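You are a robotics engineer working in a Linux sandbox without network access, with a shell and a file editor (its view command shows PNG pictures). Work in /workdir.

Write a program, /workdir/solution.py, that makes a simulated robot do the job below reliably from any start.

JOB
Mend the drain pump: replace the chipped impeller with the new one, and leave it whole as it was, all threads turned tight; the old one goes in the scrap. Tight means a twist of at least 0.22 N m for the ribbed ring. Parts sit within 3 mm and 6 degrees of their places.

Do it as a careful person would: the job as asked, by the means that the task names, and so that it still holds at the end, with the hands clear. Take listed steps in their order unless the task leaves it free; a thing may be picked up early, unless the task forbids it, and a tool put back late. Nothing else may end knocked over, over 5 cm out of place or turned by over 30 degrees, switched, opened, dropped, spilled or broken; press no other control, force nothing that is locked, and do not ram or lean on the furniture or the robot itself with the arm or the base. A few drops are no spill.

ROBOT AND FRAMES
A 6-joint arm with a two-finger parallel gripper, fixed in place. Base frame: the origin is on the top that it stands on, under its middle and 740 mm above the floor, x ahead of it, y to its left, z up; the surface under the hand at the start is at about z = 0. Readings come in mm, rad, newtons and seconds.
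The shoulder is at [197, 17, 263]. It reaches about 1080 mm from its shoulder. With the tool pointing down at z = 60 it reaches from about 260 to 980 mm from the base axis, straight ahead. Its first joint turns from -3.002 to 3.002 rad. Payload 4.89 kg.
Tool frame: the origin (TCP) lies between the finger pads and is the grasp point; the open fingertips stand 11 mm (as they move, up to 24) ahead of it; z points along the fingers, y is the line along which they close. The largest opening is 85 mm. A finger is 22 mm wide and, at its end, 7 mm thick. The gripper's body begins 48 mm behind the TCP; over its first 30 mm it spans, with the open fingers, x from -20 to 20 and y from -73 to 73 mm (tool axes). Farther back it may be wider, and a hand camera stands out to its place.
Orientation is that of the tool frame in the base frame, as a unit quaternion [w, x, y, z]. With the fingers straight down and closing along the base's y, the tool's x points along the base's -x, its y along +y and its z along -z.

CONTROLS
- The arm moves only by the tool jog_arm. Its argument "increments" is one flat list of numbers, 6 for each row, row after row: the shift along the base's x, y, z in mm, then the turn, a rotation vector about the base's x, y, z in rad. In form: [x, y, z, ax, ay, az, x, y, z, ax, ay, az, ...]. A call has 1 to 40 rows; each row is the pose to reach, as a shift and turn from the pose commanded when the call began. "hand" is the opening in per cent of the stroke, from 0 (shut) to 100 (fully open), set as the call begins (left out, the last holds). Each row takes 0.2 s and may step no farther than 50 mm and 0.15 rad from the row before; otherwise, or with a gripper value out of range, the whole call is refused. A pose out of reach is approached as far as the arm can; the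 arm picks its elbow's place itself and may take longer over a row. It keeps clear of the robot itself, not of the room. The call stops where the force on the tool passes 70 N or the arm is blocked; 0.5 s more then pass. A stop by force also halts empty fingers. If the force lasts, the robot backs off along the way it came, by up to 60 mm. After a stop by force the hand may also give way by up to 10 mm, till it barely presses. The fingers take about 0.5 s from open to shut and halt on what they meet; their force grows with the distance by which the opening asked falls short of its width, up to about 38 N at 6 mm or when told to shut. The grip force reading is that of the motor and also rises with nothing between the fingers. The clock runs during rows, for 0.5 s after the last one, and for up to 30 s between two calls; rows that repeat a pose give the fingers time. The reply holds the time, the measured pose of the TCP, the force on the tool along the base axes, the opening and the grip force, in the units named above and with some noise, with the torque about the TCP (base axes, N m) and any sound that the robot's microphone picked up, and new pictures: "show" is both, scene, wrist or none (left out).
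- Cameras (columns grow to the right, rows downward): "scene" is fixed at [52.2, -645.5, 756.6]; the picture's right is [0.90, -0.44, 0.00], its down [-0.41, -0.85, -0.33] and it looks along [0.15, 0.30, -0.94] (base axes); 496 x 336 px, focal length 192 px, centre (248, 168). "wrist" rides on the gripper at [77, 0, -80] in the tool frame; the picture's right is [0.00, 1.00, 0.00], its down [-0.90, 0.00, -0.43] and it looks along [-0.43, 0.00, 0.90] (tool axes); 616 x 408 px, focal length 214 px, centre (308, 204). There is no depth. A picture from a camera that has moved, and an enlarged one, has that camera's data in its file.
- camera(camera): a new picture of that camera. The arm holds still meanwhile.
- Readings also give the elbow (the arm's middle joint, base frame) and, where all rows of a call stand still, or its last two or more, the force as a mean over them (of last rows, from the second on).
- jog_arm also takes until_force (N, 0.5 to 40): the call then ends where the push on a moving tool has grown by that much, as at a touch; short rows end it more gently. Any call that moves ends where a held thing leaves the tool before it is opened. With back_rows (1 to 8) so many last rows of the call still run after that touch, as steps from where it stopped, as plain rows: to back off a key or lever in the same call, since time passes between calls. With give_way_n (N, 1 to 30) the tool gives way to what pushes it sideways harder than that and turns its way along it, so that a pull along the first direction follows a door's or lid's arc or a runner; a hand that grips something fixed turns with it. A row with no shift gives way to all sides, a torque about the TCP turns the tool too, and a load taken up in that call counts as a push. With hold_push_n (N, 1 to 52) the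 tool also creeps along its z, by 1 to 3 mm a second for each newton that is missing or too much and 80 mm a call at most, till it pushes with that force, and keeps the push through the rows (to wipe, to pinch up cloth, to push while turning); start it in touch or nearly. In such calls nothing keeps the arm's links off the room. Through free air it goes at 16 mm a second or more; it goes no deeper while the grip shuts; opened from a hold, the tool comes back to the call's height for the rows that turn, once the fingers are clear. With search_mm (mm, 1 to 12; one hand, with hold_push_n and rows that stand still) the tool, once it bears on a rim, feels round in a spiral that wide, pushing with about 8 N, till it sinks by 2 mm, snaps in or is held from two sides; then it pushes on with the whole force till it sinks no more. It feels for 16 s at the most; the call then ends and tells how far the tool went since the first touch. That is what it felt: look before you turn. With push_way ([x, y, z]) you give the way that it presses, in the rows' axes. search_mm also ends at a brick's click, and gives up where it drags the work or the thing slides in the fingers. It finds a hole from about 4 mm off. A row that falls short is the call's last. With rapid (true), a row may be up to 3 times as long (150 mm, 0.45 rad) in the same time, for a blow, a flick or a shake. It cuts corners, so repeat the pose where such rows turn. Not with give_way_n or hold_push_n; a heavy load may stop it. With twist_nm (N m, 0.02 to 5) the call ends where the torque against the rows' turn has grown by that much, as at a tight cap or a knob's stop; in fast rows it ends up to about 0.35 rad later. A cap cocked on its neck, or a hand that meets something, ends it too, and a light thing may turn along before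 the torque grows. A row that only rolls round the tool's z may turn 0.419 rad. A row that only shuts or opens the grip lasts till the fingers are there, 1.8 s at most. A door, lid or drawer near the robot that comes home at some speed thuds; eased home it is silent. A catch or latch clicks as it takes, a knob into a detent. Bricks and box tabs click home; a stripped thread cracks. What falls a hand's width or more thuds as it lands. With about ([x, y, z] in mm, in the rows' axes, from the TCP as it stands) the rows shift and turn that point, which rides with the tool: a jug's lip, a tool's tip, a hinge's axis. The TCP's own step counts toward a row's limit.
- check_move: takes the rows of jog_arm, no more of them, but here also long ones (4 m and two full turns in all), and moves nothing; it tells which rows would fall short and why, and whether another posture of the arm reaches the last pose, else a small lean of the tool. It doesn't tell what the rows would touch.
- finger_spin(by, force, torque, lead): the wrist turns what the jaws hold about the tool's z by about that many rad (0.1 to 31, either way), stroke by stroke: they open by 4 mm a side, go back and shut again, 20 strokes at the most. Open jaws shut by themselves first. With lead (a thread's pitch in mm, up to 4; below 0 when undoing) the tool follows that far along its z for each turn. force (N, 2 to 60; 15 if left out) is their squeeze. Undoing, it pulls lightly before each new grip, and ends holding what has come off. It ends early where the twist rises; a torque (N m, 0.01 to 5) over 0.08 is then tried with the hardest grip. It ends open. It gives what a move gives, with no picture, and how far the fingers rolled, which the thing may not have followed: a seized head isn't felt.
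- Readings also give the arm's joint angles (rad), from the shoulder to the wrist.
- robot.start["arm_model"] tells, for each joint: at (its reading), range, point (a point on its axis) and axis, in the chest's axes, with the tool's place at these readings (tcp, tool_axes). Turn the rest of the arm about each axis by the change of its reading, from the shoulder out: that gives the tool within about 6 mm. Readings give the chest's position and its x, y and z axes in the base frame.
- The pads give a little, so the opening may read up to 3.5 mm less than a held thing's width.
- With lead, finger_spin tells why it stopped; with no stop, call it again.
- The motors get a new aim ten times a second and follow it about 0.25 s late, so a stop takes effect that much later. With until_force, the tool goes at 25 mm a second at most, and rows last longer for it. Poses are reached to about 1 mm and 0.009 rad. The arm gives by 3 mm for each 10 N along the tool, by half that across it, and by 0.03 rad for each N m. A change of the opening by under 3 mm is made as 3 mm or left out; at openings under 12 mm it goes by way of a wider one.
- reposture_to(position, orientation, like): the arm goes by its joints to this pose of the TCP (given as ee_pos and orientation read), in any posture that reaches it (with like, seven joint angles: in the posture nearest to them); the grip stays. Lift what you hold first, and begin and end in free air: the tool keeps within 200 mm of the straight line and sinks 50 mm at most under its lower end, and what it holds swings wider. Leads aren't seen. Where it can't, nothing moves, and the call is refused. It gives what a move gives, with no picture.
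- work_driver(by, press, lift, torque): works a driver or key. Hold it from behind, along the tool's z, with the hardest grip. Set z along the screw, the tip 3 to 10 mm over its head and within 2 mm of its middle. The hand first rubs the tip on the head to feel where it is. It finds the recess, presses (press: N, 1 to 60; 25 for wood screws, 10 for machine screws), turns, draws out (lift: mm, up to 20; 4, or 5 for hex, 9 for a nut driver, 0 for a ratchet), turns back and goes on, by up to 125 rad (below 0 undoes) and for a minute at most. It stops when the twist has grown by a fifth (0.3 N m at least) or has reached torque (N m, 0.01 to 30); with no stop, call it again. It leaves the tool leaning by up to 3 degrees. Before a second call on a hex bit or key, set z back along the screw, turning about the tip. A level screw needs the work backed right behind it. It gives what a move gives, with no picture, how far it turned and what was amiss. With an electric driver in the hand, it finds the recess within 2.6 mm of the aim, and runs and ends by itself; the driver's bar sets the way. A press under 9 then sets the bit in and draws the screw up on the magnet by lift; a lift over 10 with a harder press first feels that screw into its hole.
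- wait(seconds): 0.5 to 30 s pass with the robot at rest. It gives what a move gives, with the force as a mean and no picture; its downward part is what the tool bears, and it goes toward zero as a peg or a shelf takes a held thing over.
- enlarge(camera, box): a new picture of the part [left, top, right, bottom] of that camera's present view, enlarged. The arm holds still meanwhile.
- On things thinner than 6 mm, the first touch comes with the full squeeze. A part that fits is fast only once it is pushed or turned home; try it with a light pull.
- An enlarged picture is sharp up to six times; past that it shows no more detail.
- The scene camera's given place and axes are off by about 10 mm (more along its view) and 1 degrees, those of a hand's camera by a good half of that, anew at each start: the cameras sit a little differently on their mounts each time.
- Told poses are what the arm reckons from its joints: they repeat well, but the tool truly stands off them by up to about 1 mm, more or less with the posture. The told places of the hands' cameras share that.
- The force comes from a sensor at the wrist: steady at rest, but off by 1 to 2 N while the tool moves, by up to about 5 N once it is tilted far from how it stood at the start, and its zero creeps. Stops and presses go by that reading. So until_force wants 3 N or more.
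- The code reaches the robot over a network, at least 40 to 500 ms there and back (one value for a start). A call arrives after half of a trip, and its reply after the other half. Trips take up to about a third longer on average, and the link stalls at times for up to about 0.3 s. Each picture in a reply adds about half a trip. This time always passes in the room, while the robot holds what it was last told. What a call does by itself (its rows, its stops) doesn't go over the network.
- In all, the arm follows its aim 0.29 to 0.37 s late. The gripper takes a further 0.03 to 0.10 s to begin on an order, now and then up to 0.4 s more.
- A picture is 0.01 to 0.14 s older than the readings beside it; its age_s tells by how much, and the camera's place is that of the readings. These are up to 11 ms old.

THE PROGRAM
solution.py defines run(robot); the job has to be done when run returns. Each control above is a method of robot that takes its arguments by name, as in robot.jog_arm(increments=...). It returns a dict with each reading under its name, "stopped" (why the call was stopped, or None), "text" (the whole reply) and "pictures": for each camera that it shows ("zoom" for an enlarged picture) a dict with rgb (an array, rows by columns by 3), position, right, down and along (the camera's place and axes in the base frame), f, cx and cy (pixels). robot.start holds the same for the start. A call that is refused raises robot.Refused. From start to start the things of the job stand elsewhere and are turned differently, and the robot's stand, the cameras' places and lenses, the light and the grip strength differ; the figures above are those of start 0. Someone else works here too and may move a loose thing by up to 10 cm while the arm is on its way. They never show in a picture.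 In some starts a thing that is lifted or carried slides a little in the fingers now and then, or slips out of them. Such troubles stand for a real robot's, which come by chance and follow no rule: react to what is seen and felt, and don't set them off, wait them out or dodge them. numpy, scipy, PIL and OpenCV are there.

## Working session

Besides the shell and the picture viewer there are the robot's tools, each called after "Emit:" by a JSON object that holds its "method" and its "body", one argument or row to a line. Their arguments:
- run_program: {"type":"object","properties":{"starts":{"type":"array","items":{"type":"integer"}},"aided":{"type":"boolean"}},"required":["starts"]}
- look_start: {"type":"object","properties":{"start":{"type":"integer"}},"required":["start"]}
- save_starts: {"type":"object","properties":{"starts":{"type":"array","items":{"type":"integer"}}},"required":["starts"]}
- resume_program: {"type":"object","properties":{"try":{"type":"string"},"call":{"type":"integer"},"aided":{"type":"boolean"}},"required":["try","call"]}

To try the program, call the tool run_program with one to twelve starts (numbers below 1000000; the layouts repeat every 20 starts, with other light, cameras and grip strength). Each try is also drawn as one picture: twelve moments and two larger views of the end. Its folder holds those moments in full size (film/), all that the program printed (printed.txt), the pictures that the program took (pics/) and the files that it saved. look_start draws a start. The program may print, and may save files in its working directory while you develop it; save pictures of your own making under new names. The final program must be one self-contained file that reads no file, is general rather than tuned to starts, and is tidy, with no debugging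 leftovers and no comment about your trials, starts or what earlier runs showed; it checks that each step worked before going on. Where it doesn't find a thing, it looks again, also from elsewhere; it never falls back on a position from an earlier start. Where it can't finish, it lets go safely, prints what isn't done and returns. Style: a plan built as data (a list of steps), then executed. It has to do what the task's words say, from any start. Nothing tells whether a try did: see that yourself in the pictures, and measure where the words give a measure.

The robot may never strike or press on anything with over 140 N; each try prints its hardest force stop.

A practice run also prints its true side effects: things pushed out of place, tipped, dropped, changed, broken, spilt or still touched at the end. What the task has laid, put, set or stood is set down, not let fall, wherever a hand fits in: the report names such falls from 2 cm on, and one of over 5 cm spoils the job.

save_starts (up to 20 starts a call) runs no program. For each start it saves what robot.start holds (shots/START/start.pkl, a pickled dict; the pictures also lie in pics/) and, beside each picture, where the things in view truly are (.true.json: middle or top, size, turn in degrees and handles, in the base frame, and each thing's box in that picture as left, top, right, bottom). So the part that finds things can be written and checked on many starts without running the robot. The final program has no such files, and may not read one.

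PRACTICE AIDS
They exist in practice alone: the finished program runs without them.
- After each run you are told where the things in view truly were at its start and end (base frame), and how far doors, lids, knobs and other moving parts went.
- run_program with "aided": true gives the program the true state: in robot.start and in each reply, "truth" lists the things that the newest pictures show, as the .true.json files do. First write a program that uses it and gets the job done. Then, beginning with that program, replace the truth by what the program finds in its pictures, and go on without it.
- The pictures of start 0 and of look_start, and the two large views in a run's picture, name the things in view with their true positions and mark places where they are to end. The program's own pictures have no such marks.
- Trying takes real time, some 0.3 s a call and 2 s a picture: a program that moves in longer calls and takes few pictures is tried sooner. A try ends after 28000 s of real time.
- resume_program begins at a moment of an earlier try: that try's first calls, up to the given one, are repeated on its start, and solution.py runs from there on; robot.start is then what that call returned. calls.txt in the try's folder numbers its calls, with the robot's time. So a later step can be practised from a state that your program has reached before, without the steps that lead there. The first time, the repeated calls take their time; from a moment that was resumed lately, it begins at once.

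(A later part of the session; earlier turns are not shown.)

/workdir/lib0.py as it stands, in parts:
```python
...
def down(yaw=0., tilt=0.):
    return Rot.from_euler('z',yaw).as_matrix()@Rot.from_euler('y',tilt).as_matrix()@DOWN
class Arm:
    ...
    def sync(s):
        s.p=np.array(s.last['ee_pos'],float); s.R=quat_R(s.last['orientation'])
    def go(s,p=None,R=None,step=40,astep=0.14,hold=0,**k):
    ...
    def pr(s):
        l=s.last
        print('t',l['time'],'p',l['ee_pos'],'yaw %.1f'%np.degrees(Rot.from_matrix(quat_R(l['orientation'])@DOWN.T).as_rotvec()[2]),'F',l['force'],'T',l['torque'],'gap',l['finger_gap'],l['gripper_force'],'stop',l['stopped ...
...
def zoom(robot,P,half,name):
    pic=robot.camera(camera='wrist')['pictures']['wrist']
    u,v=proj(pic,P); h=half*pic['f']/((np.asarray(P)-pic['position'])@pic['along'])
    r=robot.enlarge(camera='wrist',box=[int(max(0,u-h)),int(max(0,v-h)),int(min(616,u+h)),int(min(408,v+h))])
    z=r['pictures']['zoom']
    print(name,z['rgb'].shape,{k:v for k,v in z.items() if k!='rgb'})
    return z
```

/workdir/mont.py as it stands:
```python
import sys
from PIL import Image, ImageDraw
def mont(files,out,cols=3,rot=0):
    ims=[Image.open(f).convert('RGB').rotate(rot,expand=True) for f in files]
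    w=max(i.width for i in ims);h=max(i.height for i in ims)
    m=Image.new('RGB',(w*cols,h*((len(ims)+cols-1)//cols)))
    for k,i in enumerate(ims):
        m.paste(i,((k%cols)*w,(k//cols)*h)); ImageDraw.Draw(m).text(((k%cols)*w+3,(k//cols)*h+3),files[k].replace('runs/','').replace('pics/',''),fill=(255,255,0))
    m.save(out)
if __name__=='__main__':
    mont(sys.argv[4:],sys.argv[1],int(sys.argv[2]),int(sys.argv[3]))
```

View /workdir/pics/m.png

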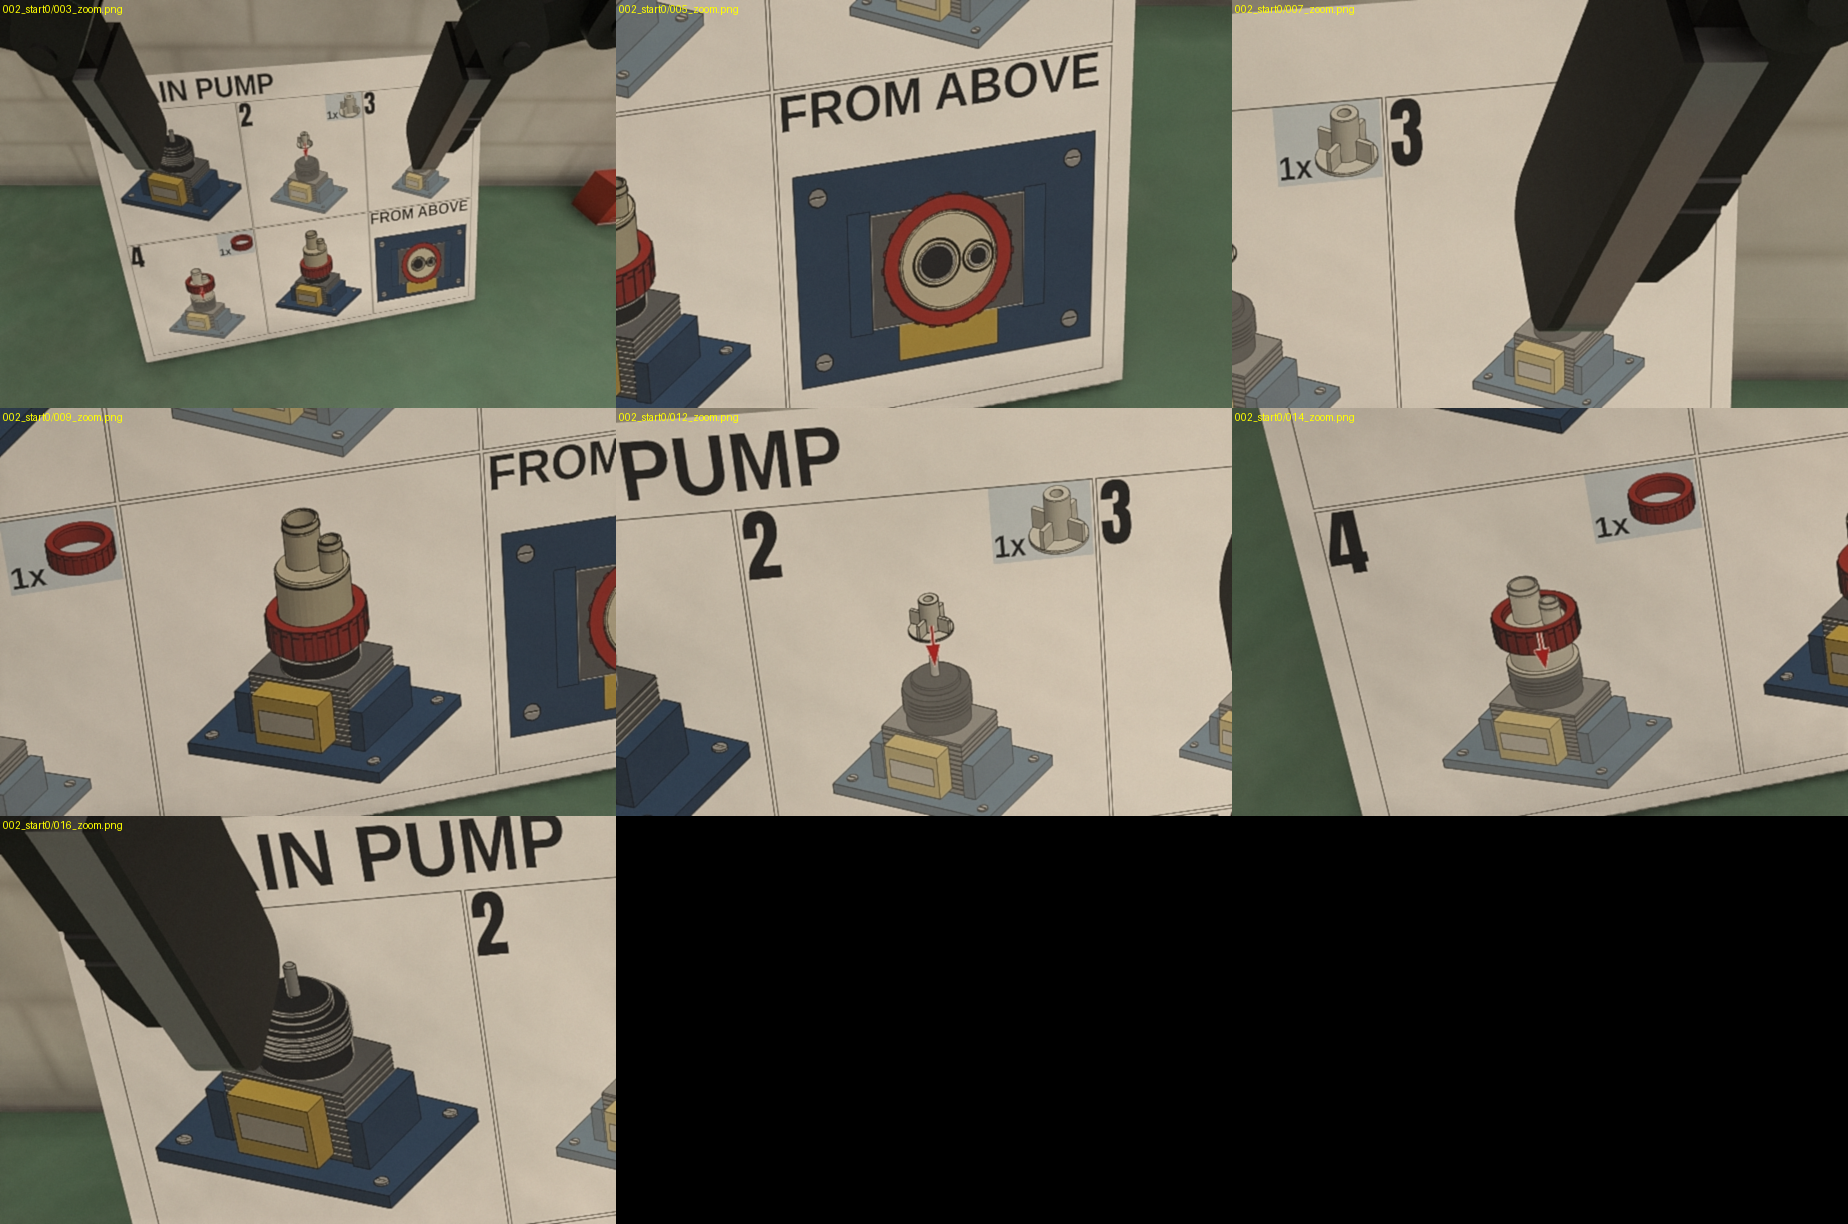

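View /workdir/pics/m2.png

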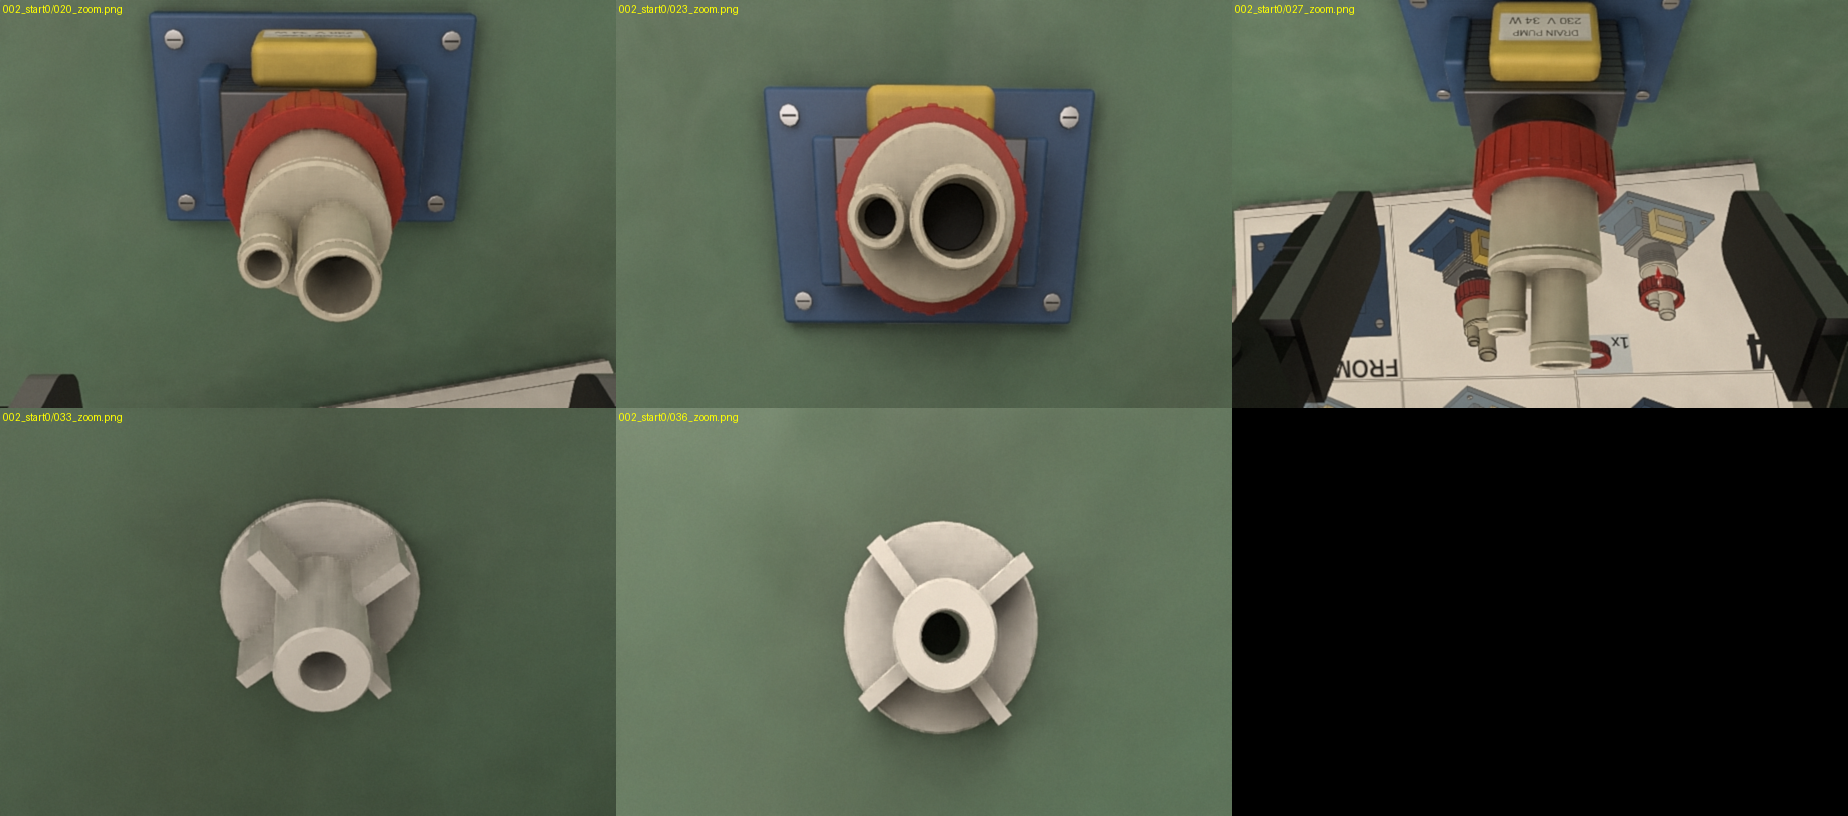

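```bash
cd /workdir && cat >> lib0.py <<'E'
def truth(l):
    for t in l.get('truth',[]): print('   TRUTH',t['name'],t.get('centre',t.get('top')),t['size'],t['yaw'],t.get('tilt'),t.get('foot_top_z'))
def spin(a,**k):
    a.last=a.r.finger_spin(**k); a.sync(); a.pr(); print(a.last['joint angles']); return a.last
E
cat lib0.py > solution.py; cat >> solution.py <<'E'
def run(robot):
    a=Arm(robot)
    a.go([255,-600,200],down(0))
    a.go([255,-600,110])
    a.go([255,-600,80],step=3,until_force=4,show='both')
    a.sync()
    z=a.p[2]
    a.go([255,-600,z+3],down(0),show='both')
    a.go(hand=72,hold=2,show='both')
    a.go(hand=60,hold=2,show='both')
    a.go(hand=80,hold=2)
    spin(a,by=-3,force=30,lead=-2,torque=1.0)
    a.go(show='both'); truth(a.last)
    print(a.last['text'])
E
```

```text
(no output)
```

Emit:
{"method": "run_program", "body": {
  "starts": [0],
  "aided": true
}}

```text
start 0: the program ran to its end; ended at 35 s after 9 calls; force stops 0; side effects: none; picture: runs/003_start0/film.png
truly, at the start (base frame, mm): new impeller middle [295.0, -825.0, 12.0], turned -141.0 degrees; pump housing middle [255.0, -600.0, 111.0], turned -90.0 degrees; ribbed ring middle [255.0, -600.0, 76.0], turned -90.0 degrees; scrap top [161.0, -838.0, 4.0], turned -97.0 degrees; drain pump leaflet middle [516.0, -635.0, 133.0], turned -78.0 degrees
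truly, at the end (base frame, mm): new impeller middle [295.0, -825.0, 12.0], turned -141.0 degrees; pump housing middle [255.0, -600.0, 111.0], turned -90.0 degrees; ribbed ring middle [255.0, -600.0, 77.0], turned 82.0 degrees; scrap top [161.0, -838.0, 4.0], turned -97.0 degrees; drain pump leaflet middle [516.0, -635.0, 133.0], turned -78.0 degrees; scrap tray middle [161.0, -838.0, 13.0], turned -97.0 degrees
t 1.8 p [255.2, -600.0, 199.9] yaw -0.1 F [-0.6, 0.6, 0.2] T [-0.09, -0.09, 0.04] gap 85.2 0.0 stop None []
t 3.3 p [254.4, -600.1, 110.0] yaw -0.1 F [-1.1, -0.3, 0.2] T [0.01, -0.16, 0.0] gap 85.2 0.1 stop None []
t 5.5 p [254.6, -600.2, 96.0] yaw -0.1 F [-0.7, 0.1, 1.1] T [-0.02, -0.12, 0.03] gap 85.2 0.1 stop stopped in row 7: the force on the tool changed by as much as was asked; the commanded pose now lies on the row's line, as far along as the tool got ["stopped in row 7: the force on the tool changed by as much as was asked; the commanded pose now lies on the row's line, as far along as the tool got"]
t 7.0 p [255.2, -599.7, 99.4] yaw -0.1 F [-0.8, 0.5, 0.1] T [-0.08, -0.13, -0.01] gap 85.2 0.0 stop None []
t 9.0 p [255.1, -599.8, 99.2] yaw -0.1 F [-0.5, 0.6, -0.1] T [-0.09, -0.08, -0.01] gap 61.2 0.1 stop None ['mean force: [-0.75, 0.48, 0.31]']
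t 11.7 p [255.1, -600.7, 100.4] yaw -0.1 F [-2.6, 1.1, 5.1] T [-0.92, -0.05, -0.05] gap 58.0 35.5 stop None ['mean force: [-1.69, -1.94, 2.41]']
t 14.6 p [255.1, -600.7, 100.9] yaw -0.1 F [-0.1, 0.0, 0.2] T [-0.04, -0.04, 0.0] gap 67.6 0.1 stop None ['mean force: [-0.51, -0.2, 0.19]']
t 33.7 p [255.0, -600.5, 102.8] yaw 51.7 F [-0.5, -0.6, 0.0] T [0.08, -0.08, -0.01] gap 71.2 0.1 stop None ['mean force: [-0.52, -0.44, -0.03]', 'fingers rolled: -3.002', 'strokes: 2']
[-1.471, 0.585, 0.0, 1.758, 2.349, 1.569, -2.374]
t 34.9 p [255.0, -600.5, 102.8] yaw 51.7 F [-0.6, -0.4, 0.0] T [0.04, -0.09, -0.01] gap 71.2 0.1 stop None ['mean force: [-0.53, -0.49, -0.05]']
   TRUTH new impeller [295.0, -825.0, 12.0] [32.0, 32.0, 24.0] -141.0 0 [0.0, 24.0]
   TRUTH pump housing [255.0, -600.0, 111.0] [49.0, 49.0, 66.0] -90.0 0 [78.0, 144.0]
   TRUTH ribbed ring [255.0, -600.0, 77.0] [58.0, 58.0, 20.0] 82.0 0 [67.0, 87.0]
   TRUTH scrap [161.0, -838.0, 4.0] [134.0, 94.0] -97.0 None None
   TRUTH drain pump leaflet [516.0, -635.0, 133.0] [420.0, 193.0, 265.0] -78.0 0 [0.0, 265.0]
   TRUTH scrap tray [161.0, -838.0, 13.0] [140.0, 100.0, 26.0] -97.0 0 [0.0, 26.0]
time: 34.9
ee_pos: [255.0, -600.5, 102.8]
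orientation: [0.0, -0.436, 0.9, -0.003]
force: [-0.6, -0.4, 0.0]
mean force: [-0.53, -0.49, -0.05]
torque: [0.04, -0.09, -0.01]
finger_gap: 71.2
gripper_force: 0.1
joint angles: [-1.471, 0.585, 0.0, 1.758, 2.349, 1.569, -2.374]
elbow: [89.9, -233.0, 618.1]
joints allow a turn about the tool's z of: [5.411, -0.698]
chest position: [0.0, 0.1, 263.0]
chest axes: [[1.0, 0.0, 0.0], [0.0, 1.0, 0.0], [0.0, 0.0, 1.0]]
```

View /workdir/runs/003_start0/film.png

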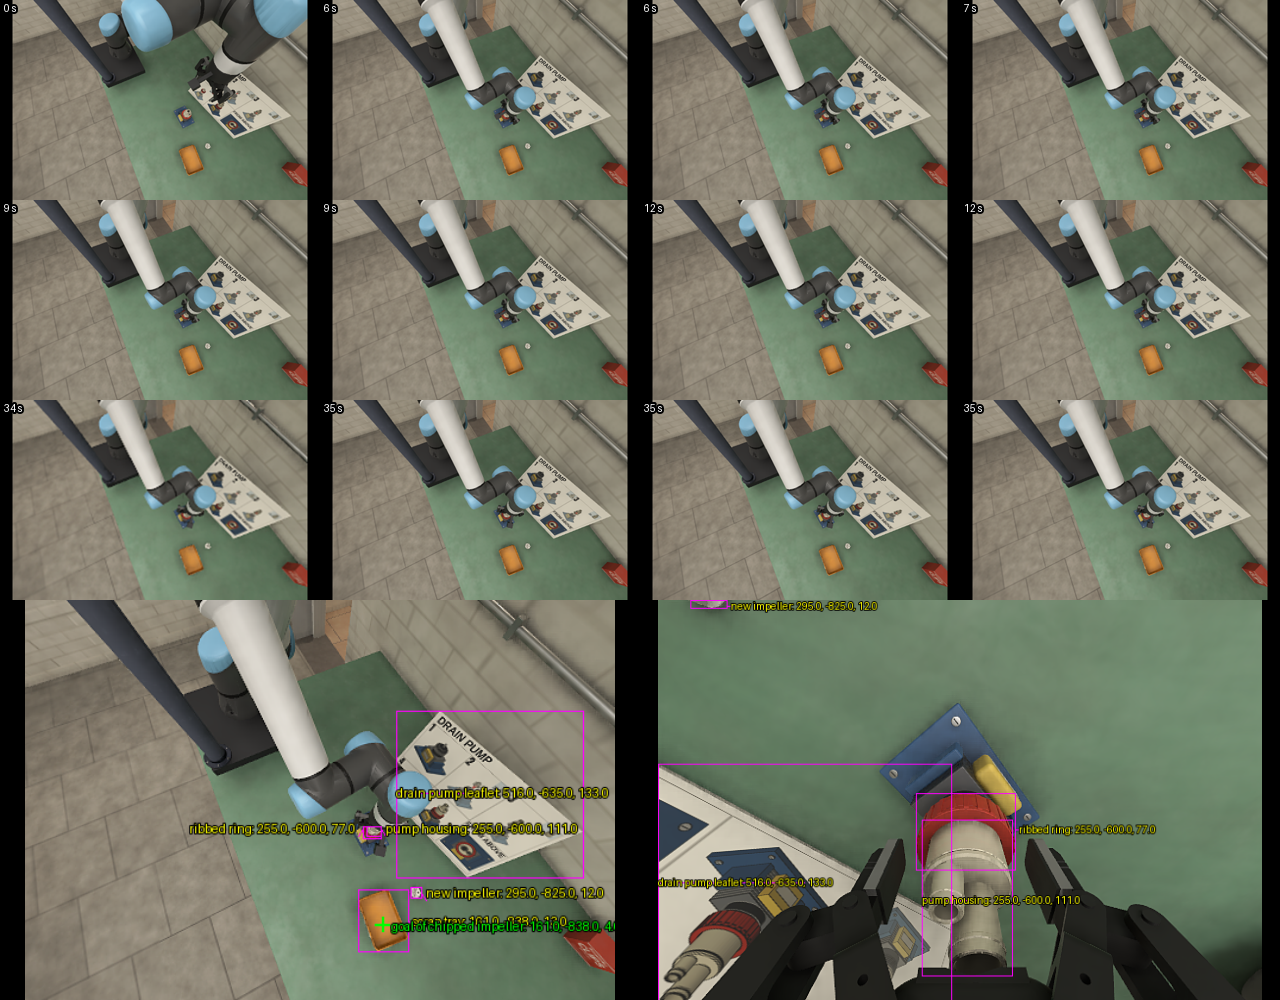

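```bash
cd /workdir && python3 mont.py pics/m.png 3 0 $(ls runs/003_start0/pics/*wrist*.png | tail -5); cat runs/003_start0/calls.txt; ls runs/003_start0/film
```

```text
1 1.8 s jog_arm
2 3.3 s jog_arm
3 5.5 s jog_arm
4 7.0 s jog_arm
5 9.0 s jog_arm
6 11.7 s jog_arm
7 14.6 s jog_arm
8 33.7 s finger_spin
9 34.9 s jog_arm
00_0s.png
01_6s.png
02_6s.png
03_7s.png
04_9s.png
05_9s.png
06_12s.png
07_12s.png
08_34s.png
09_35s.png
10_35s.png
11_35s.png
```

View /workdir/pics/m.png

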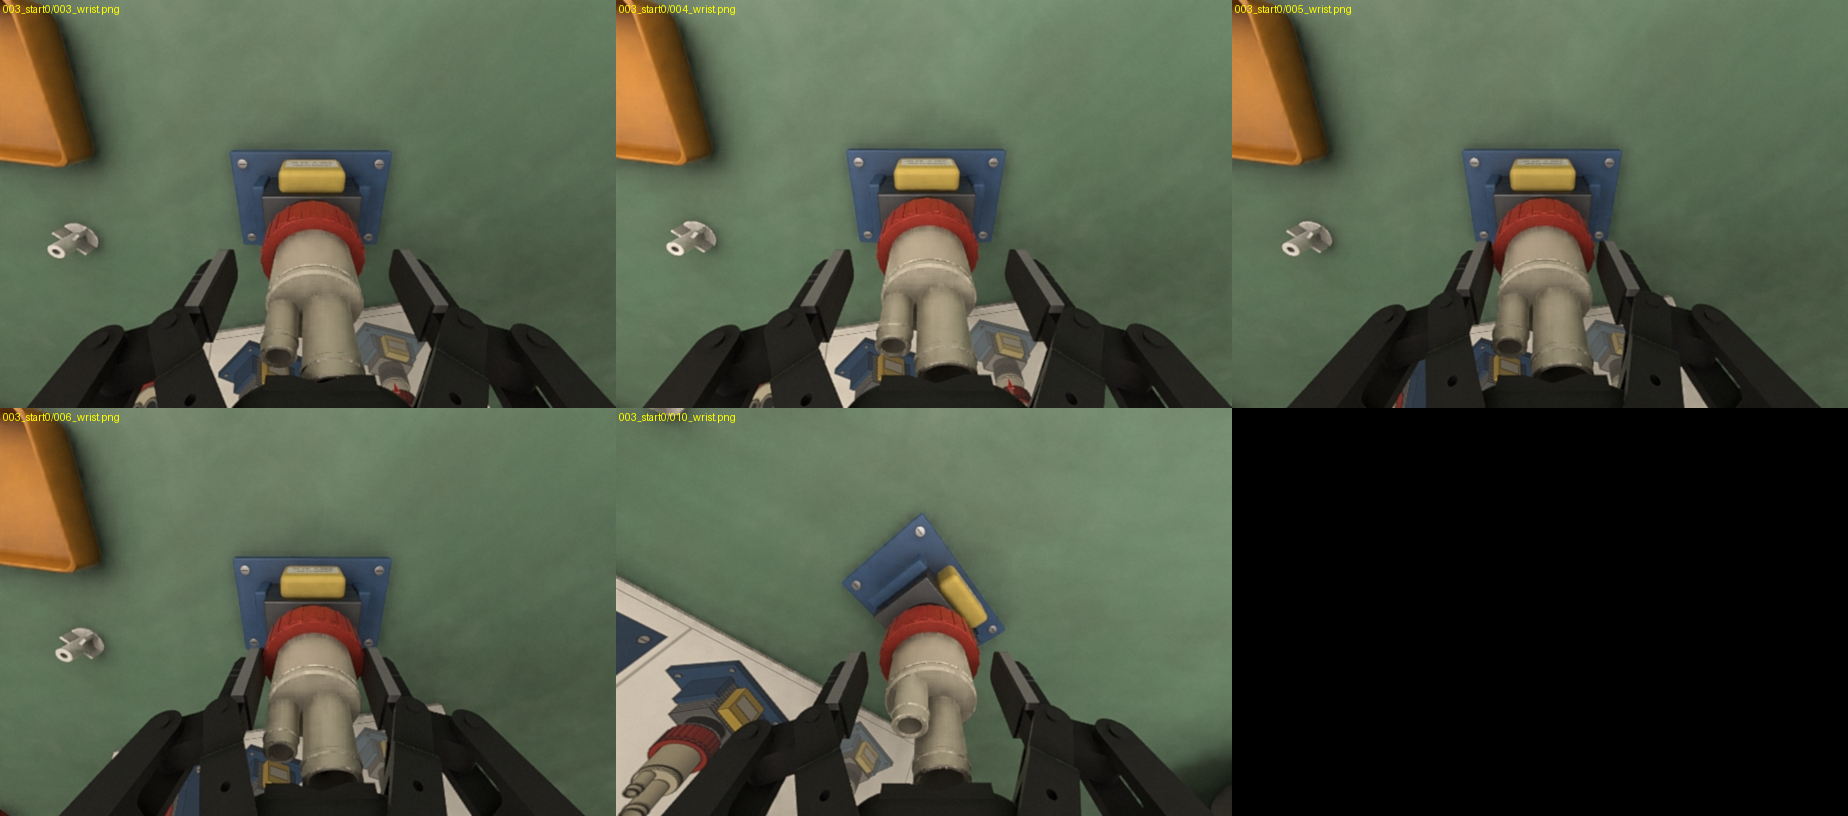

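```bash
cd /workdir && cat lib0.py > solution.py; cat >> solution.py <<'E'
def run(robot):
    a=Arm(robot)
    a.go([255,-600,99],down(0))
    for i in range(8):
        spin(a,by=-6.283,force=30,lead=-2,torque=1.0)
        a.go(show='wrist'); 
        for t in a.last['truth']:
            if t['name'] in('ribbed ring','pump housing'): print(t)
        if a.last['finger_gap']<60: break
    a.go(a.p+[0,0,15],step=3,until_force=8,show='wrist');truth(a.last)
E
```

```text
(no output)
```

Emit:
{"method": "resume_program", "body": {
  "try": "003_start0",
  "call": 9,
  "aided": true
}}

```text
start 0: the program ran to its end; ended at 96 s after 6 calls; force stops 0; side effects: dp ring is still touched; picture: runs/004_start0/film.png
truly, at the start (base frame, mm): new impeller middle [295.0, -825.0, 12.0], turned -141.0 degrees; pump housing middle [255.0, -600.0, 111.0], turned -90.0 degrees; ribbed ring middle [255.0, -600.0, 76.0], turned -90.0 degrees; scrap top [161.0, -838.0, 4.0], turned -97.0 degrees; drain pump leaflet middle [516.0, -635.0, 133.0], turned -78.0 degrees
truly, at the end (base frame, mm): new impeller middle [295.0, -825.0, 12.0], turned -141.0 degrees; pump housing middle [255.0, -600.0, 111.0], turned -90.0 degrees; ribbed ring middle [255.0, -600.0, 102.0], turned -30.0 degrees; scrap top [161.0, -838.0, 4.0], turned -97.0 degrees; drain pump leaflet middle [516.0, -635.0, 133.0], turned -78.0 degrees; scrap tray middle [161.0, -838.0, 13.0], turned -97.0 degrees
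t 37.6 p [254.9, -600.5, 99.5] yaw 0.0 F [-0.7, -0.3, -0.2] T [0.01, -0.1, 0.0] gap 71.2 0.1 stop None []
t 72.0 p [255.1, -600.5, 104.5] yaw -0.2 F [-0.9, 0.2, -0.6] T [-0.05, -0.13, -0.02] gap 71.2 0.1 stop None ['mean force: [-0.98, -0.11, -1.08]', 'fingers rolled: -6.283', 'strokes: 3']
[-1.468, 0.583, 0.0, 1.758, 2.347, 1.578, -1.464]
t 73.2 p [255.2, -600.5, 104.5] yaw -0.2 F [-0.8, -0.1, -1.0] T [0.0, -0.11, -0.01] gap 71.2 0.0 stop None ['mean force: [-1.01, 0.17, -0.78]']
{'name': 'pump housing', 'centre': [255.0, -600.0, 111.0], 'size': [49.0, 49.0, 66.0], 'yaw': -90.0, 'tilt': 0, 'foot_top_z': [78.0, 144.0]}
{'name': 'ribbed ring', 'centre': [255.0, -600.0, 80.0], 'size': [58.0, 58.0, 20.0], 'yaw': 81.0, 'tilt': 0, 'foot_top_z': [70.0, 90.0]}
t 92.9 p [255.3, -600.6, 111.7] yaw 69.9 F [-0.4, 0.7, 0.3] T [-0.12, -0.06, 0.0] gap 57.2 37.4 stop it has come off its thread and is still held ['fingers rolled: -4.363', 'strokes: 2', 'stopped: it has come off its thread and is still held']
[-1.47, 0.569, 0.0, 1.758, 2.339, 1.573, -2.69]
t 94.0 p [255.3, -600.6, 111.7] yaw 69.9 F [-0.2, 0.5, -0.2] T [-0.09, -0.02, 0.0] gap 57.2 37.4 stop None ['mean force: [-0.31, 0.54, -0.19]']
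{'name': 'pump housing', 'centre': [255.0, -600.0, 111.0], 'size': [49.0, 49.0, 66.0], 'yaw': -90.0, 'tilt': 0, 'foot_top_z': [78.0, 144.0]}
{'name': 'ribbed ring', 'centre': [255.0, -600.0, 87.0], 'size': [58.0, 58.0, 20.0], 'yaw': -30.0, 'tilt': 0, 'foot_top_z': [77.0, 97.0]}
t 96.2 p [255.0, -600.0, 126.8] yaw 69.9 F [0.3, 0.5, -0.1] T [-0.11, 0.07, 0.0] gap 57.2 37.7 stop None []
   TRUTH new impeller [295.0, -825.0, 12.0] [32.0, 32.0, 24.0] -141.0 0 [0.0, 24.0]
   TRUTH pump housing [255.0, -600.0, 111.0] [49.0, 49.0, 66.0] -90.0 0 [78.0, 144.0]
   TRUTH ribbed ring [255.0, -600.0, 102.0] [58.0, 58.0, 20.0] -30.0 0 [92.0, 112.0]
   TRUTH scrap [161.0, -838.0, 4.0] [134.0, 94.0] -97.0 None None
   TRUTH drain pump leaflet [516.0, -635.0, 133.0] [420.0, 193.0, 265.0] -78.0 0 [0.0, 265.0]
   TRUTH scrap tray [161.0, -838.0, 13.0] [140.0, 100.0, 26.0] -97.0 0 [0.0, 26.0]
```

```bash
cd /workdir && cat lib0.py > solution.py; cat >> solution.py <<'E'
def run(robot):
    a=Arm(robot)
    a.go([255,-600.3,200],step=8,until_force=8,show='wrist')
    a.go([255,-600,215],down(0))
    a.go([120,-600,215],down(0))
    a.go([120,-600,45],down(0))
    a.go([120,-600,15],step=2,until_force=4,show='wrist');truth(a.last)
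    a.go(hand=85,hold=2)
    a.go([120,-600,100],down(0),show='wrist');truth(a.last)
    zoom(robot,[120,-600,10],40,'ring')
    a.go([180,-600,200],down(0))
    a.go([180,-600,130],down(0,-0.5),show='wrist')
    zoom(robot,[255,-600,90],50,'pump')
    a.go([180,-600,200],down(0))
    a.go([255,-600,200],down(0))
    a.go([255,-600,120],down(0))
    a.go(hand=0,hold=4,show='wrist')
    for i in range(8):
        a.go(a.p+[0,0,2],hold=2)
    a.go(show='wrist');truth(a.last)
    a.go([255,-600,200],step=8,until_force=8,show='wrist');truth(a.last)
    a.go([120,-480,200],down(0))
    a.go([120,-480,60],down(0))
    a.go([120,-480,30],step=2,until_force=4,show='wrist');truth(a.last)
    a.go(hand=85,hold=2)
    a.go([120,-480,160],down(0),show='wrist');truth(a.last)
    a.go([255,-600,160],down(0),show='wrist');truth(a.last)
    zoom(robot,[255,-600,90],40,'pump')
    a.go([332,-600,140],down(0),show='wrist');truth(a.last)
    zoom(robot,[255,-600,90],40,'pump')
    a.go([220,-600,180],down(0))
    a.go([220,-600,120],down(0,-0.7),show='wrist')
    zoom(robot,[255,-600,90],40,'pump')
    a.go([220,-600,180],down(0))
E
```

```text
(no output)
```

Emit:
{"method": "resume_program", "body": {
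  "try": "004_start0",
  "call": 15,
  "aided": true
}}

```text
start 0: the program ran to its end; ended at 167 s after 43 calls; force stops 0; side effects: none; picture: runs/005_start0/film.png
truly, at the start (base frame, mm): new impeller middle [295.0, -825.0, 12.0], turned -141.0 degrees; pump housing middle [255.0, -600.0, 111.0], turned -90.0 degrees; ribbed ring middle [255.0, -600.0, 76.0], turned -90.0 degrees; scrap top [161.0, -838.0, 4.0], turned -97.0 degrees; drain pump leaflet middle [516.0, -635.0, 133.0], turned -78.0 degrees
truly, at the end (base frame, mm): new impeller middle [295.0, -825.0, 12.0], turned -141.0 degrees; pump housing middle [120.0, -479.0, 33.0], turned -90.0 degrees; ribbed ring middle [120.0, -600.0, 10.0], turned -99.0 degrees; chipped impeller middle [255.0, -600.0, 96.0], turned -90.0 degrees; scrap top [161.0, -838.0, 4.0], turned -97.0 degrees; scrap tray middle [161.0, -838.0, 13.0], turned -97.0 degrees; drain pump leaflet middle [516.0, -635.0, 133.0], turned -78.0 degrees
0 0 [0.0, 265.0]
t 156.4 p [255.1, -599.8, 159.7] yaw -0.2 F [-1.1, 0.1, -0.5] T [-0.04, -0.13, 0.0] gap 72.8 0.1 stop None []
   TRUTH new impeller [295.0, -825.0, 12.0] [32.0, 32.0, 24.0] -141.0 0 [0.0, 24.0]
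   TRUTH pump housing [120.0, -479.0, 33.0] [49.0, 49.0, 66.0] -90.0 0 [0.0, 66.0]
   TRUTH ribbed ring [120.0, -600.0, 10.0] [58.0, 58.0, 20.0] -99.0 0 [0.0, 20.0]
   TRUTH chipped impeller [255.0, -600.0, 96.0] [32.0, 32.0, 24.0] -90.0 0 [84.0, 108.0]
   TRUTH scrap [161.0, -838.0, 4.0] [134.0, 94.0] -97.0 None None
   TRUTH drain pump leaflet [516.0, -635.0, 133.0] [420.0, 193.0, 265.0] -78.0 0 [0.0, 265.0]
   TRUTH scrap tray [161.0, -838.0, 13.0] [140.0, 100.0, 26.0] -97.0 0 [0.0, 26.0]
pump (408, 616, 3) {'position': array([ 177.9, -600. ,  241.1]), 'right': array([0.0053, 1.    , 0.0019]), 'down': array([ 0.9051, -0.0056,  0.4253]), 'along': array([ 4.253e-01, -5.000e-04, -9.051e-01]), 'f': 863.0, 'cx': 310.0, 'cy': 177.7, 'age_s': 0.017}
t 158.8 p [332.6, -599.7, 140.0] yaw -0.2 F [-0.3, 1.1, 0.2] T [-0.21, -0.05, 0.0] gap 72.8 0.0 stop None []
   TRUTH new impeller [295.0, -825.0, 12.0] [32.0, 32.0, 24.0] -141.0 0 [0.0, 24.0]
   TRUTH pump housing [120.0, -479.0, 33.0] [49.0, 49.0, 66.0] -90.0 0 [0.0, 66.0]
   TRUTH ribbed ring [120.0, -600.0, 10.0] [58.0, 58.0, 20.0] -99.0 0 [0.0, 20.0]
   TRUTH chipped impeller [255.0, -600.0, 96.0] [32.0, 32.0, 24.0] -90.0 0 [84.0, 108.0]
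   TRUTH scrap [161.0, -838.0, 4.0] [134.0, 94.0] -97.0 None None
   TRUTH drain pump leaflet [516.0, -635.0, 133.0] [420.0, 193.0, 265.0] -78.0 0 [0.0, 265.0]
   TRUTH scrap tray [161.0, -838.0, 13.0] [140.0, 100.0, 26.0] -97.0 0 [0.0, 26.0]
pump (408, 616, 3) {'position': array([ 255.4, -599.9,  221. ]), 'right': array([0.0055, 1.    , 0.0017]), 'down': array([ 0.9049, -0.0058,  0.4256]), 'along': array([ 4.256e-01, -9.000e-04, -9.049e-01]), 'f': 605.3, 'cx': 310.8, 'cy': 493.0, 'age_s': 0.034}
t 161.5 p [219.3, -599.7, 179.5] yaw -0.2 F [-0.2, 0.0, -0.1] T [0.0, -0.01, -0.01] gap 72.8 0.1 stop None []
t 163.4 p [220.0, -600.1, 120.1] yaw 0.1 F [-1.9, 1.0, 0.0] T [-0.13, -0.22, -0.05] gap 72.8 0.0 stop None []
pump (408, 616, 3) {'position': array([ 109.5, -600.6,  133. ]), 'right': array([-0.0015,  1.    ,  0.0053]), 'down': array([ 0.4175, -0.0041,  0.9086]), 'along': array([ 0.9086,  0.0036, -0.4175]), 'f': 771.4, 'cx': 308.0, 'cy': 93.9, 'age_s': 0.048}
t 166.4 p [219.5, -599.9, 180.0] yaw -0.1 F [-0.3, 0.1, -0.9] T [-0.03, -0.02, -0.04] gap 72.8 0.1 stop None []
```

```bash
cd /workdir && grep -v "leaflet\|scrap\|new imp" runs/005_start0/printed.txt | cut -c1-220 | head -70; cat runs/005_start0/calls.txt | tr '\n' ';'; python3 mont.py pics/m.png 3 0 $(ls runs/005_start0/pics/*zoom*.png) $(ls runs/005_start0/pics/*wrist*.png | sed -n '2,3p;8,12p')
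```

```text
t 100.2 p [254.8, -600.1, 199.8] yaw 69.9 F [-0.8, -0.5, -0.3] T [0.06, -0.12, 0.0] gap 57.2 38.0 stop None []
t 103.1 p [255.2, -600.5, 215.6] yaw 0.1 F [-0.2, 0.6, -0.7] T [-0.1, -0.04, -0.02] gap 57.2 37.7 stop None []
t 104.9 p [119.2, -600.3, 215.1] yaw 0.2 F [-0.4, 0.1, -0.9] T [-0.01, -0.04, 0.01] gap 57.2 37.5 stop None []
t 106.8 p [120.1, -601.1, 45.3] yaw 0.2 F [-0.1, -0.2, 0.0] T [0.02, -0.01, 0.0] gap 57.2 37.7 stop None []
t 109.3 p [120.2, -601.1, 35.0] yaw 0.2 F [-0.9, -0.6, 0.7] T [0.01, -0.13, 0.02] gap 57.2 37.4 stop stopped in row 8: the force on the tool changed by as much as was asked; the commanded pose now lies on the row's line,
   TRUTH pump housing [255.0, -600.0, 111.0] [49.0, 49.0, 66.0] -90.0 0 [78.0, 144.0]
   TRUTH ribbed ring [120.0, -600.0, 10.0] [58.0, 58.0, 20.0] -99.0 1 [0.0, 21.0]
t 111.2 p [120.2, -601.0, 35.0] yaw 0.2 F [-1.2, -0.6, 0.7] T [0.06, -0.19, 0.01] gap 72.0 0.0 stop None ['mean force: [-0.76, -0.2, 0.22]']
t 112.5 p [120.0, -598.7, 100.1] yaw -0.3 F [-0.5, 0.9, -0.8] T [-0.14, -0.08, 0.0] gap 72.0 0.1 stop None []
   TRUTH pump housing [255.0, -600.0, 111.0] [49.0, 49.0, 66.0] -90.0 0 [78.0, 144.0]
   TRUTH ribbed ring [120.0, -600.0, 10.0] [58.0, 58.0, 20.0] -99.0 0 [0.0, 20.0]
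ring (408, 616, 3) {'position': array([  42.6, -598.8,  181. ]), 'right': array([7.3e-03, 1.0e+00, 1.0e-04]), 'down': array([ 0.9021, -0.0067,  0.4315]), 'along': array([ 0.4315, -0.0031, -0.9021]), 'f': 947.4, 'cx': 314
t 115.1 p [179.8, -598.9, 199.7] yaw -0.3 F [-0.1, 0.5, -0.9] T [-0.09, -0.03, -0.01] gap 72.0 0.1 stop None []
t 116.8 p [179.8, -599.5, 130.1] yaw -0.1 F [-1.2, 0.0, 0.7] T [-0.04, -0.11, 0.01] gap 72.0 0.0 stop None []
pump (408, 616, 3) {'position': array([  73.7, -599.5,  164.2]), 'right': array([ 0.0036,  1.    , -0.    ]), 'down': array([ 0.5869, -0.002 ,  0.8097]), 'along': array([ 0.8097, -0.0029, -0.5869]), 'f': 771.4, 'cx': 308
t 119.6 p [180.3, -599.3, 200.2] yaw -0.2 F [-0.9, 0.2, 0.2] T [-0.04, -0.13, -0.01] gap 72.0 0.2 stop None []
t 121.9 p [253.7, -599.4, 200.0] yaw -0.2 F [-1.0, 0.6, -0.3] T [-0.12, -0.14, 0.0] gap 72.0 0.1 stop None []
t 124.2 p [254.4, -599.2, 120.2] yaw -0.2 F [-0.8, 0.2, 0.6] T [-0.05, -0.11, 0.0] gap 72.0 0.1 stop None []
t 126.3 p [254.9, -599.8, 120.7] yaw -0.3 F [-1.0, -2.0, 0.5] T [-0.22, 0.02, -0.01] gap 42.0 37.9 stop None ['mean force: [-0.98, -1.34, 0.67]']
t 128.0 p [255.0, -600.0, 121.6] yaw -0.2 F [-0.6, 0.1, -0.6] T [-0.17, -0.05, 0.0] gap 42.0 38.3 stop None ['mean force: [-0.66, -0.39, -0.43]']
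t 129.6 p [254.9, -600.1, 124.3] yaw -0.2 F [-0.6, 0.6, -0.3] T [-0.15, -0.06, 0.0] gap 42.0 38.0 stop None ['mean force: [-0.57, 0.36, -0.43]']
t 131.1 p [255.0, -599.9, 126.3] yaw -0.2 F [-1.0, 0.9, -0.4] T [-0.17, -0.15, 0.0] gap 42.0 37.6 stop None ['mean force: [-0.95, 0.8, 0.05]']
t 132.7 p [254.9, -599.9, 128.1] yaw -0.2 F [-0.6, 0.7, 0.1] T [-0.13, -0.08, -0.02] gap 42.0 37.9 stop None ['mean force: [-0.76, 0.7, -0.01]']
t 134.2 p [254.8, -599.8, 130.0] yaw -0.2 F [-0.1, 0.4, -0.2] T [-0.1, -0.04, -0.02] gap 42.0 37.1 stop None ['mean force: [-0.13, 0.38, -0.37]']
t 135.8 p [254.7, -599.9, 131.7] yaw -0.2 F [-0.4, 0.3, -0.4] T [-0.07, -0.06, -0.01] gap 42.0 38.1 stop None ['mean force: [-0.63, 0.49, -0.45]']
t 137.3 p [255.1, -599.9, 133.7] yaw -0.2 F [-0.9, 0.4, 0.1] T [-0.08, -0.12, -0.01] gap 42.0 38.0 stop None ['mean force: [-0.84, 0.46, 0.18]']
t 138.9 p [255.0, -600.0, 135.6] yaw -0.2 F [0.1, 0.6, -0.5] T [-0.11, 0.0, 0.0] gap 42.0 37.7 stop None ['mean force: [-0.28, 0.85, -0.36]']
t 140.0 p [255.0, -600.0, 135.5] yaw -0.2 F [-0.4, 1.0, -0.2] T [-0.17, -0.06, 0.0] gap 42.0 37.8 stop None ['mean force: [-0.32, 0.82, -0.38]']
   TRUTH pump housing [255.0, -599.0, 126.0] [49.0, 49.0, 66.0] -90.0 0 [93.0, 159.0]
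   TRUTH ribbed ring [120.0, -600.0, 10.0] [58.0, 58.0, 20.0] -99.0 0 [0.0, 20.0]
t 143.7 p [254.6, -598.9, 200.2] yaw -0.2 F [-1.1, 0.8, -0.5] T [-0.12, -0.19, 0.0] gap 42.0 37.0 stop None []
   TRUTH pump housing [255.0, -598.0, 190.0] [49.0, 49.0, 66.0] -90.0 0 [157.0, 223.0]
   TRUTH ribbed ring [120.0, -600.0, 10.0] [58.0, 58.0, 20.0] -99.0 0 [0.0, 20.0]
   TRUTH chipped impeller [255.0, -600.0, 96.0] [32.0, 32.0, 24.0] -90.0 0 [84.0, 108.0]
t 145.7 p [119.7, -479.2, 199.8] yaw -0.2 F [-0.1, 0.5, -0.3] T [-0.08, -0.03, 0.01] gap 42.0 37.8 stop None []
t 147.5 p [119.5, -479.4, 59.4] yaw -0.2 F [-0.1, 0.7, -0.5] T [-0.1, -0.03, 0.02] gap 42.0 38.2 stop None []
t 150.7 p [120.0, -479.7, 42.4] yaw -0.2 F [-0.2, 0.0, -0.6] T [-0.05, -0.03, 0.01] gap 42.0 37.9 stop stopped in row 12: the force on the tool changed by as much as was asked; the commanded pose now lies on the row's li
   TRUTH pump housing [120.0, -479.0, 33.0] [49.0, 49.0, 66.0] -90.0 0 [0.0, 66.0]
   TRUTH ribbed ring [120.0, -600.0, 10.0] [58.0, 58.0, 20.0] -99.0 0 [0.0, 20.0]
t 152.6 p [120.0, -479.7, 42.4] yaw -0.2 F [0.2, 0.1, -0.7] T [-0.04, 0.02, 0.0] gap 72.8 0.1 stop None ['mean force: [-0.08, -0.07, -0.7]']
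t 154.1 p [120.0, -479.1, 159.9] yaw -0.2 F [0.3, 0.4, 0.4] T [-0.09, 0.03, -0.02] gap 72.8 0.1 stop None []
   TRUTH pump housing [120.0, -479.0, 33.0] [49.0, 49.0, 66.0] -90.0 0 [0.0, 66.0]
   TRUTH ribbed ring [120.0, -600.0, 10.0] [58.0, 58.0, 20.0] -99.0 0 [0.0, 20.0]
t 156.4 p [255.1, -599.8, 159.7] yaw -0.2 F [-1.1, 0.1, -0.5] T [-0.04, -0.13, 0.0] gap 72.8 0.1 stop None []
   TRUTH pump housing [120.0, -479.0, 33.0] [49.0, 49.0, 66.0] -90.0 0 [0.0, 66.0]
   TRUTH ribbed ring [120.0, -600.0, 10.0] [58.0, 58.0, 20.0] -99.0 0 [0.0, 20.0]
   TRUTH chipped impeller [255.0, -600.0, 96.0] [32.0, 32.0, 24.0] -90.0 0 [84.0, 108.0]
pump (408, 616, 3) {'position': array([ 177.9, -600. ,  241.1]), 'right': array([0.0053, 1.    , 0.0019]), 'down': array([ 0.9051, -0.0056,  0.4253]), 'along': array([ 4.253e-01, -5.000e-04, -9.051e-01]), 'f': 863.0, 'cx
t 158.8 p [332.6, -599.7, 140.0] yaw -0.2 F [-0.3, 1.1, 0.2] T [-0.21, -0.05, 0.0] gap 72.8 0.0 stop None []
   TRUTH pump housing [120.0, -479.0, 33.0] [49.0, 49.0, 66.0] -90.0 0 [0.0, 66.0]
   TRUTH ribbed ring [120.0, -600.0, 10.0] [58.0, 58.0, 20.0] -99.0 0 [0.0, 20.0]
   TRUTH chipped impeller [255.0, -600.0, 96.0] [32.0, 32.0, 24.0] -90.0 0 [84.0, 108.0]
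pump (408, 616, 3) {'position': array([ 255.4, -599.9,  221. ]), 'right': array([0.0055, 1.    , 0.0017]), 'down': array([ 0.9049, -0.0058,  0.4256]), 'along': array([ 4.256e-01, -9.000e-04, -9.049e-01]), 'f': 605.3, 'cx
t 161.5 p [219.3, -599.7, 179.5] yaw -0.2 F [-0.2, 0.0, -0.1] T [0.0, -0.01, -0.01] gap 72.8 0.1 stop None []
t 163.4 p [220.0, -600.1, 120.1] yaw 0.1 F [-1.9, 1.0, 0.0] T [-0.13, -0.22, -0.05] gap 72.8 0.0 stop None []
pump (408, 616, 3) {'position': array([ 109.5, -600.6,  133. ]), 'right': array([-0.0015,  1.    ,  0.0053]), 'down': array([ 0.4175, -0.0041,  0.9086]), 'along': array([ 0.9086,  0.0036, -0.4175]), 'f': 771.4, 'cx': 308
t 166.4 p [219.5, -599.9, 180.0] yaw -0.1 F [-0.3, 0.1, -0.9] T [-0.03, -0.02, -0.04] gap 72.8 0.1 stop None []
1 1.8 s jog_arm;2 3.3 s jog_arm;3 5.5 s jog_arm;4 7.0 s jog_arm;5 9.0 s jog_arm;6 11.7 s jog_arm;7 14.6 s jog_arm;8 33.7 s finger_spin;9 34.9 s jog_arm;10 37.6 s jog_arm;11 72.0 s finger_spin;12 73.2 s jog_arm;13 92.9 s finger_spin;14 94.0 s jog_arm;15 96.2 s jog_arm;16 100.2 s jog_arm;17 103.1 s jog_arm;18 104.9 s jog_arm;19 106.8 s jog_arm;20 109.3 s jog_arm;21 111.2 s jog_arm;22 112.5 s jog_arm;23 113.0 s camera;24 113.4 s enlarge;25 115.1 s jog_arm;26 116.8 s jog_arm;27 117.3 s camera;28 117.7 s enlarge;29 119.6 s jog_arm;30 121.9 s jog_arm;31 124.2 s jog_arm;32 126.3 s jog_arm;33 128.0 s jog_arm;34 129.6 s jog_arm;35 131.1 s jog_arm;36 132.7 s jog_arm;37 134.2 s jog_arm;38 135.8 s jog_arm;39 137.3 s jog_arm;40 138.9 s jog_arm;41 140.0 s jog_arm;42 143.7 s jog_arm;43 145.7 s jog_arm;44 147.5 s jog_arm;45 150.7 s jog_arm;46 152.6 s jog_arm;47 154.1 s jog_arm;48 156.4 s jog_arm;49 156.9 s camera;50 157.3 s enlarge;51 158.8 s jog_arm;52 159.3 s camera;53 159.8 s enlarge;54 161.5 s jog_arm;55 163.4 s jog_arm;56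 163.9 s camera;57 164.3 s enlarge;58 166.4 s jog_arm;
```

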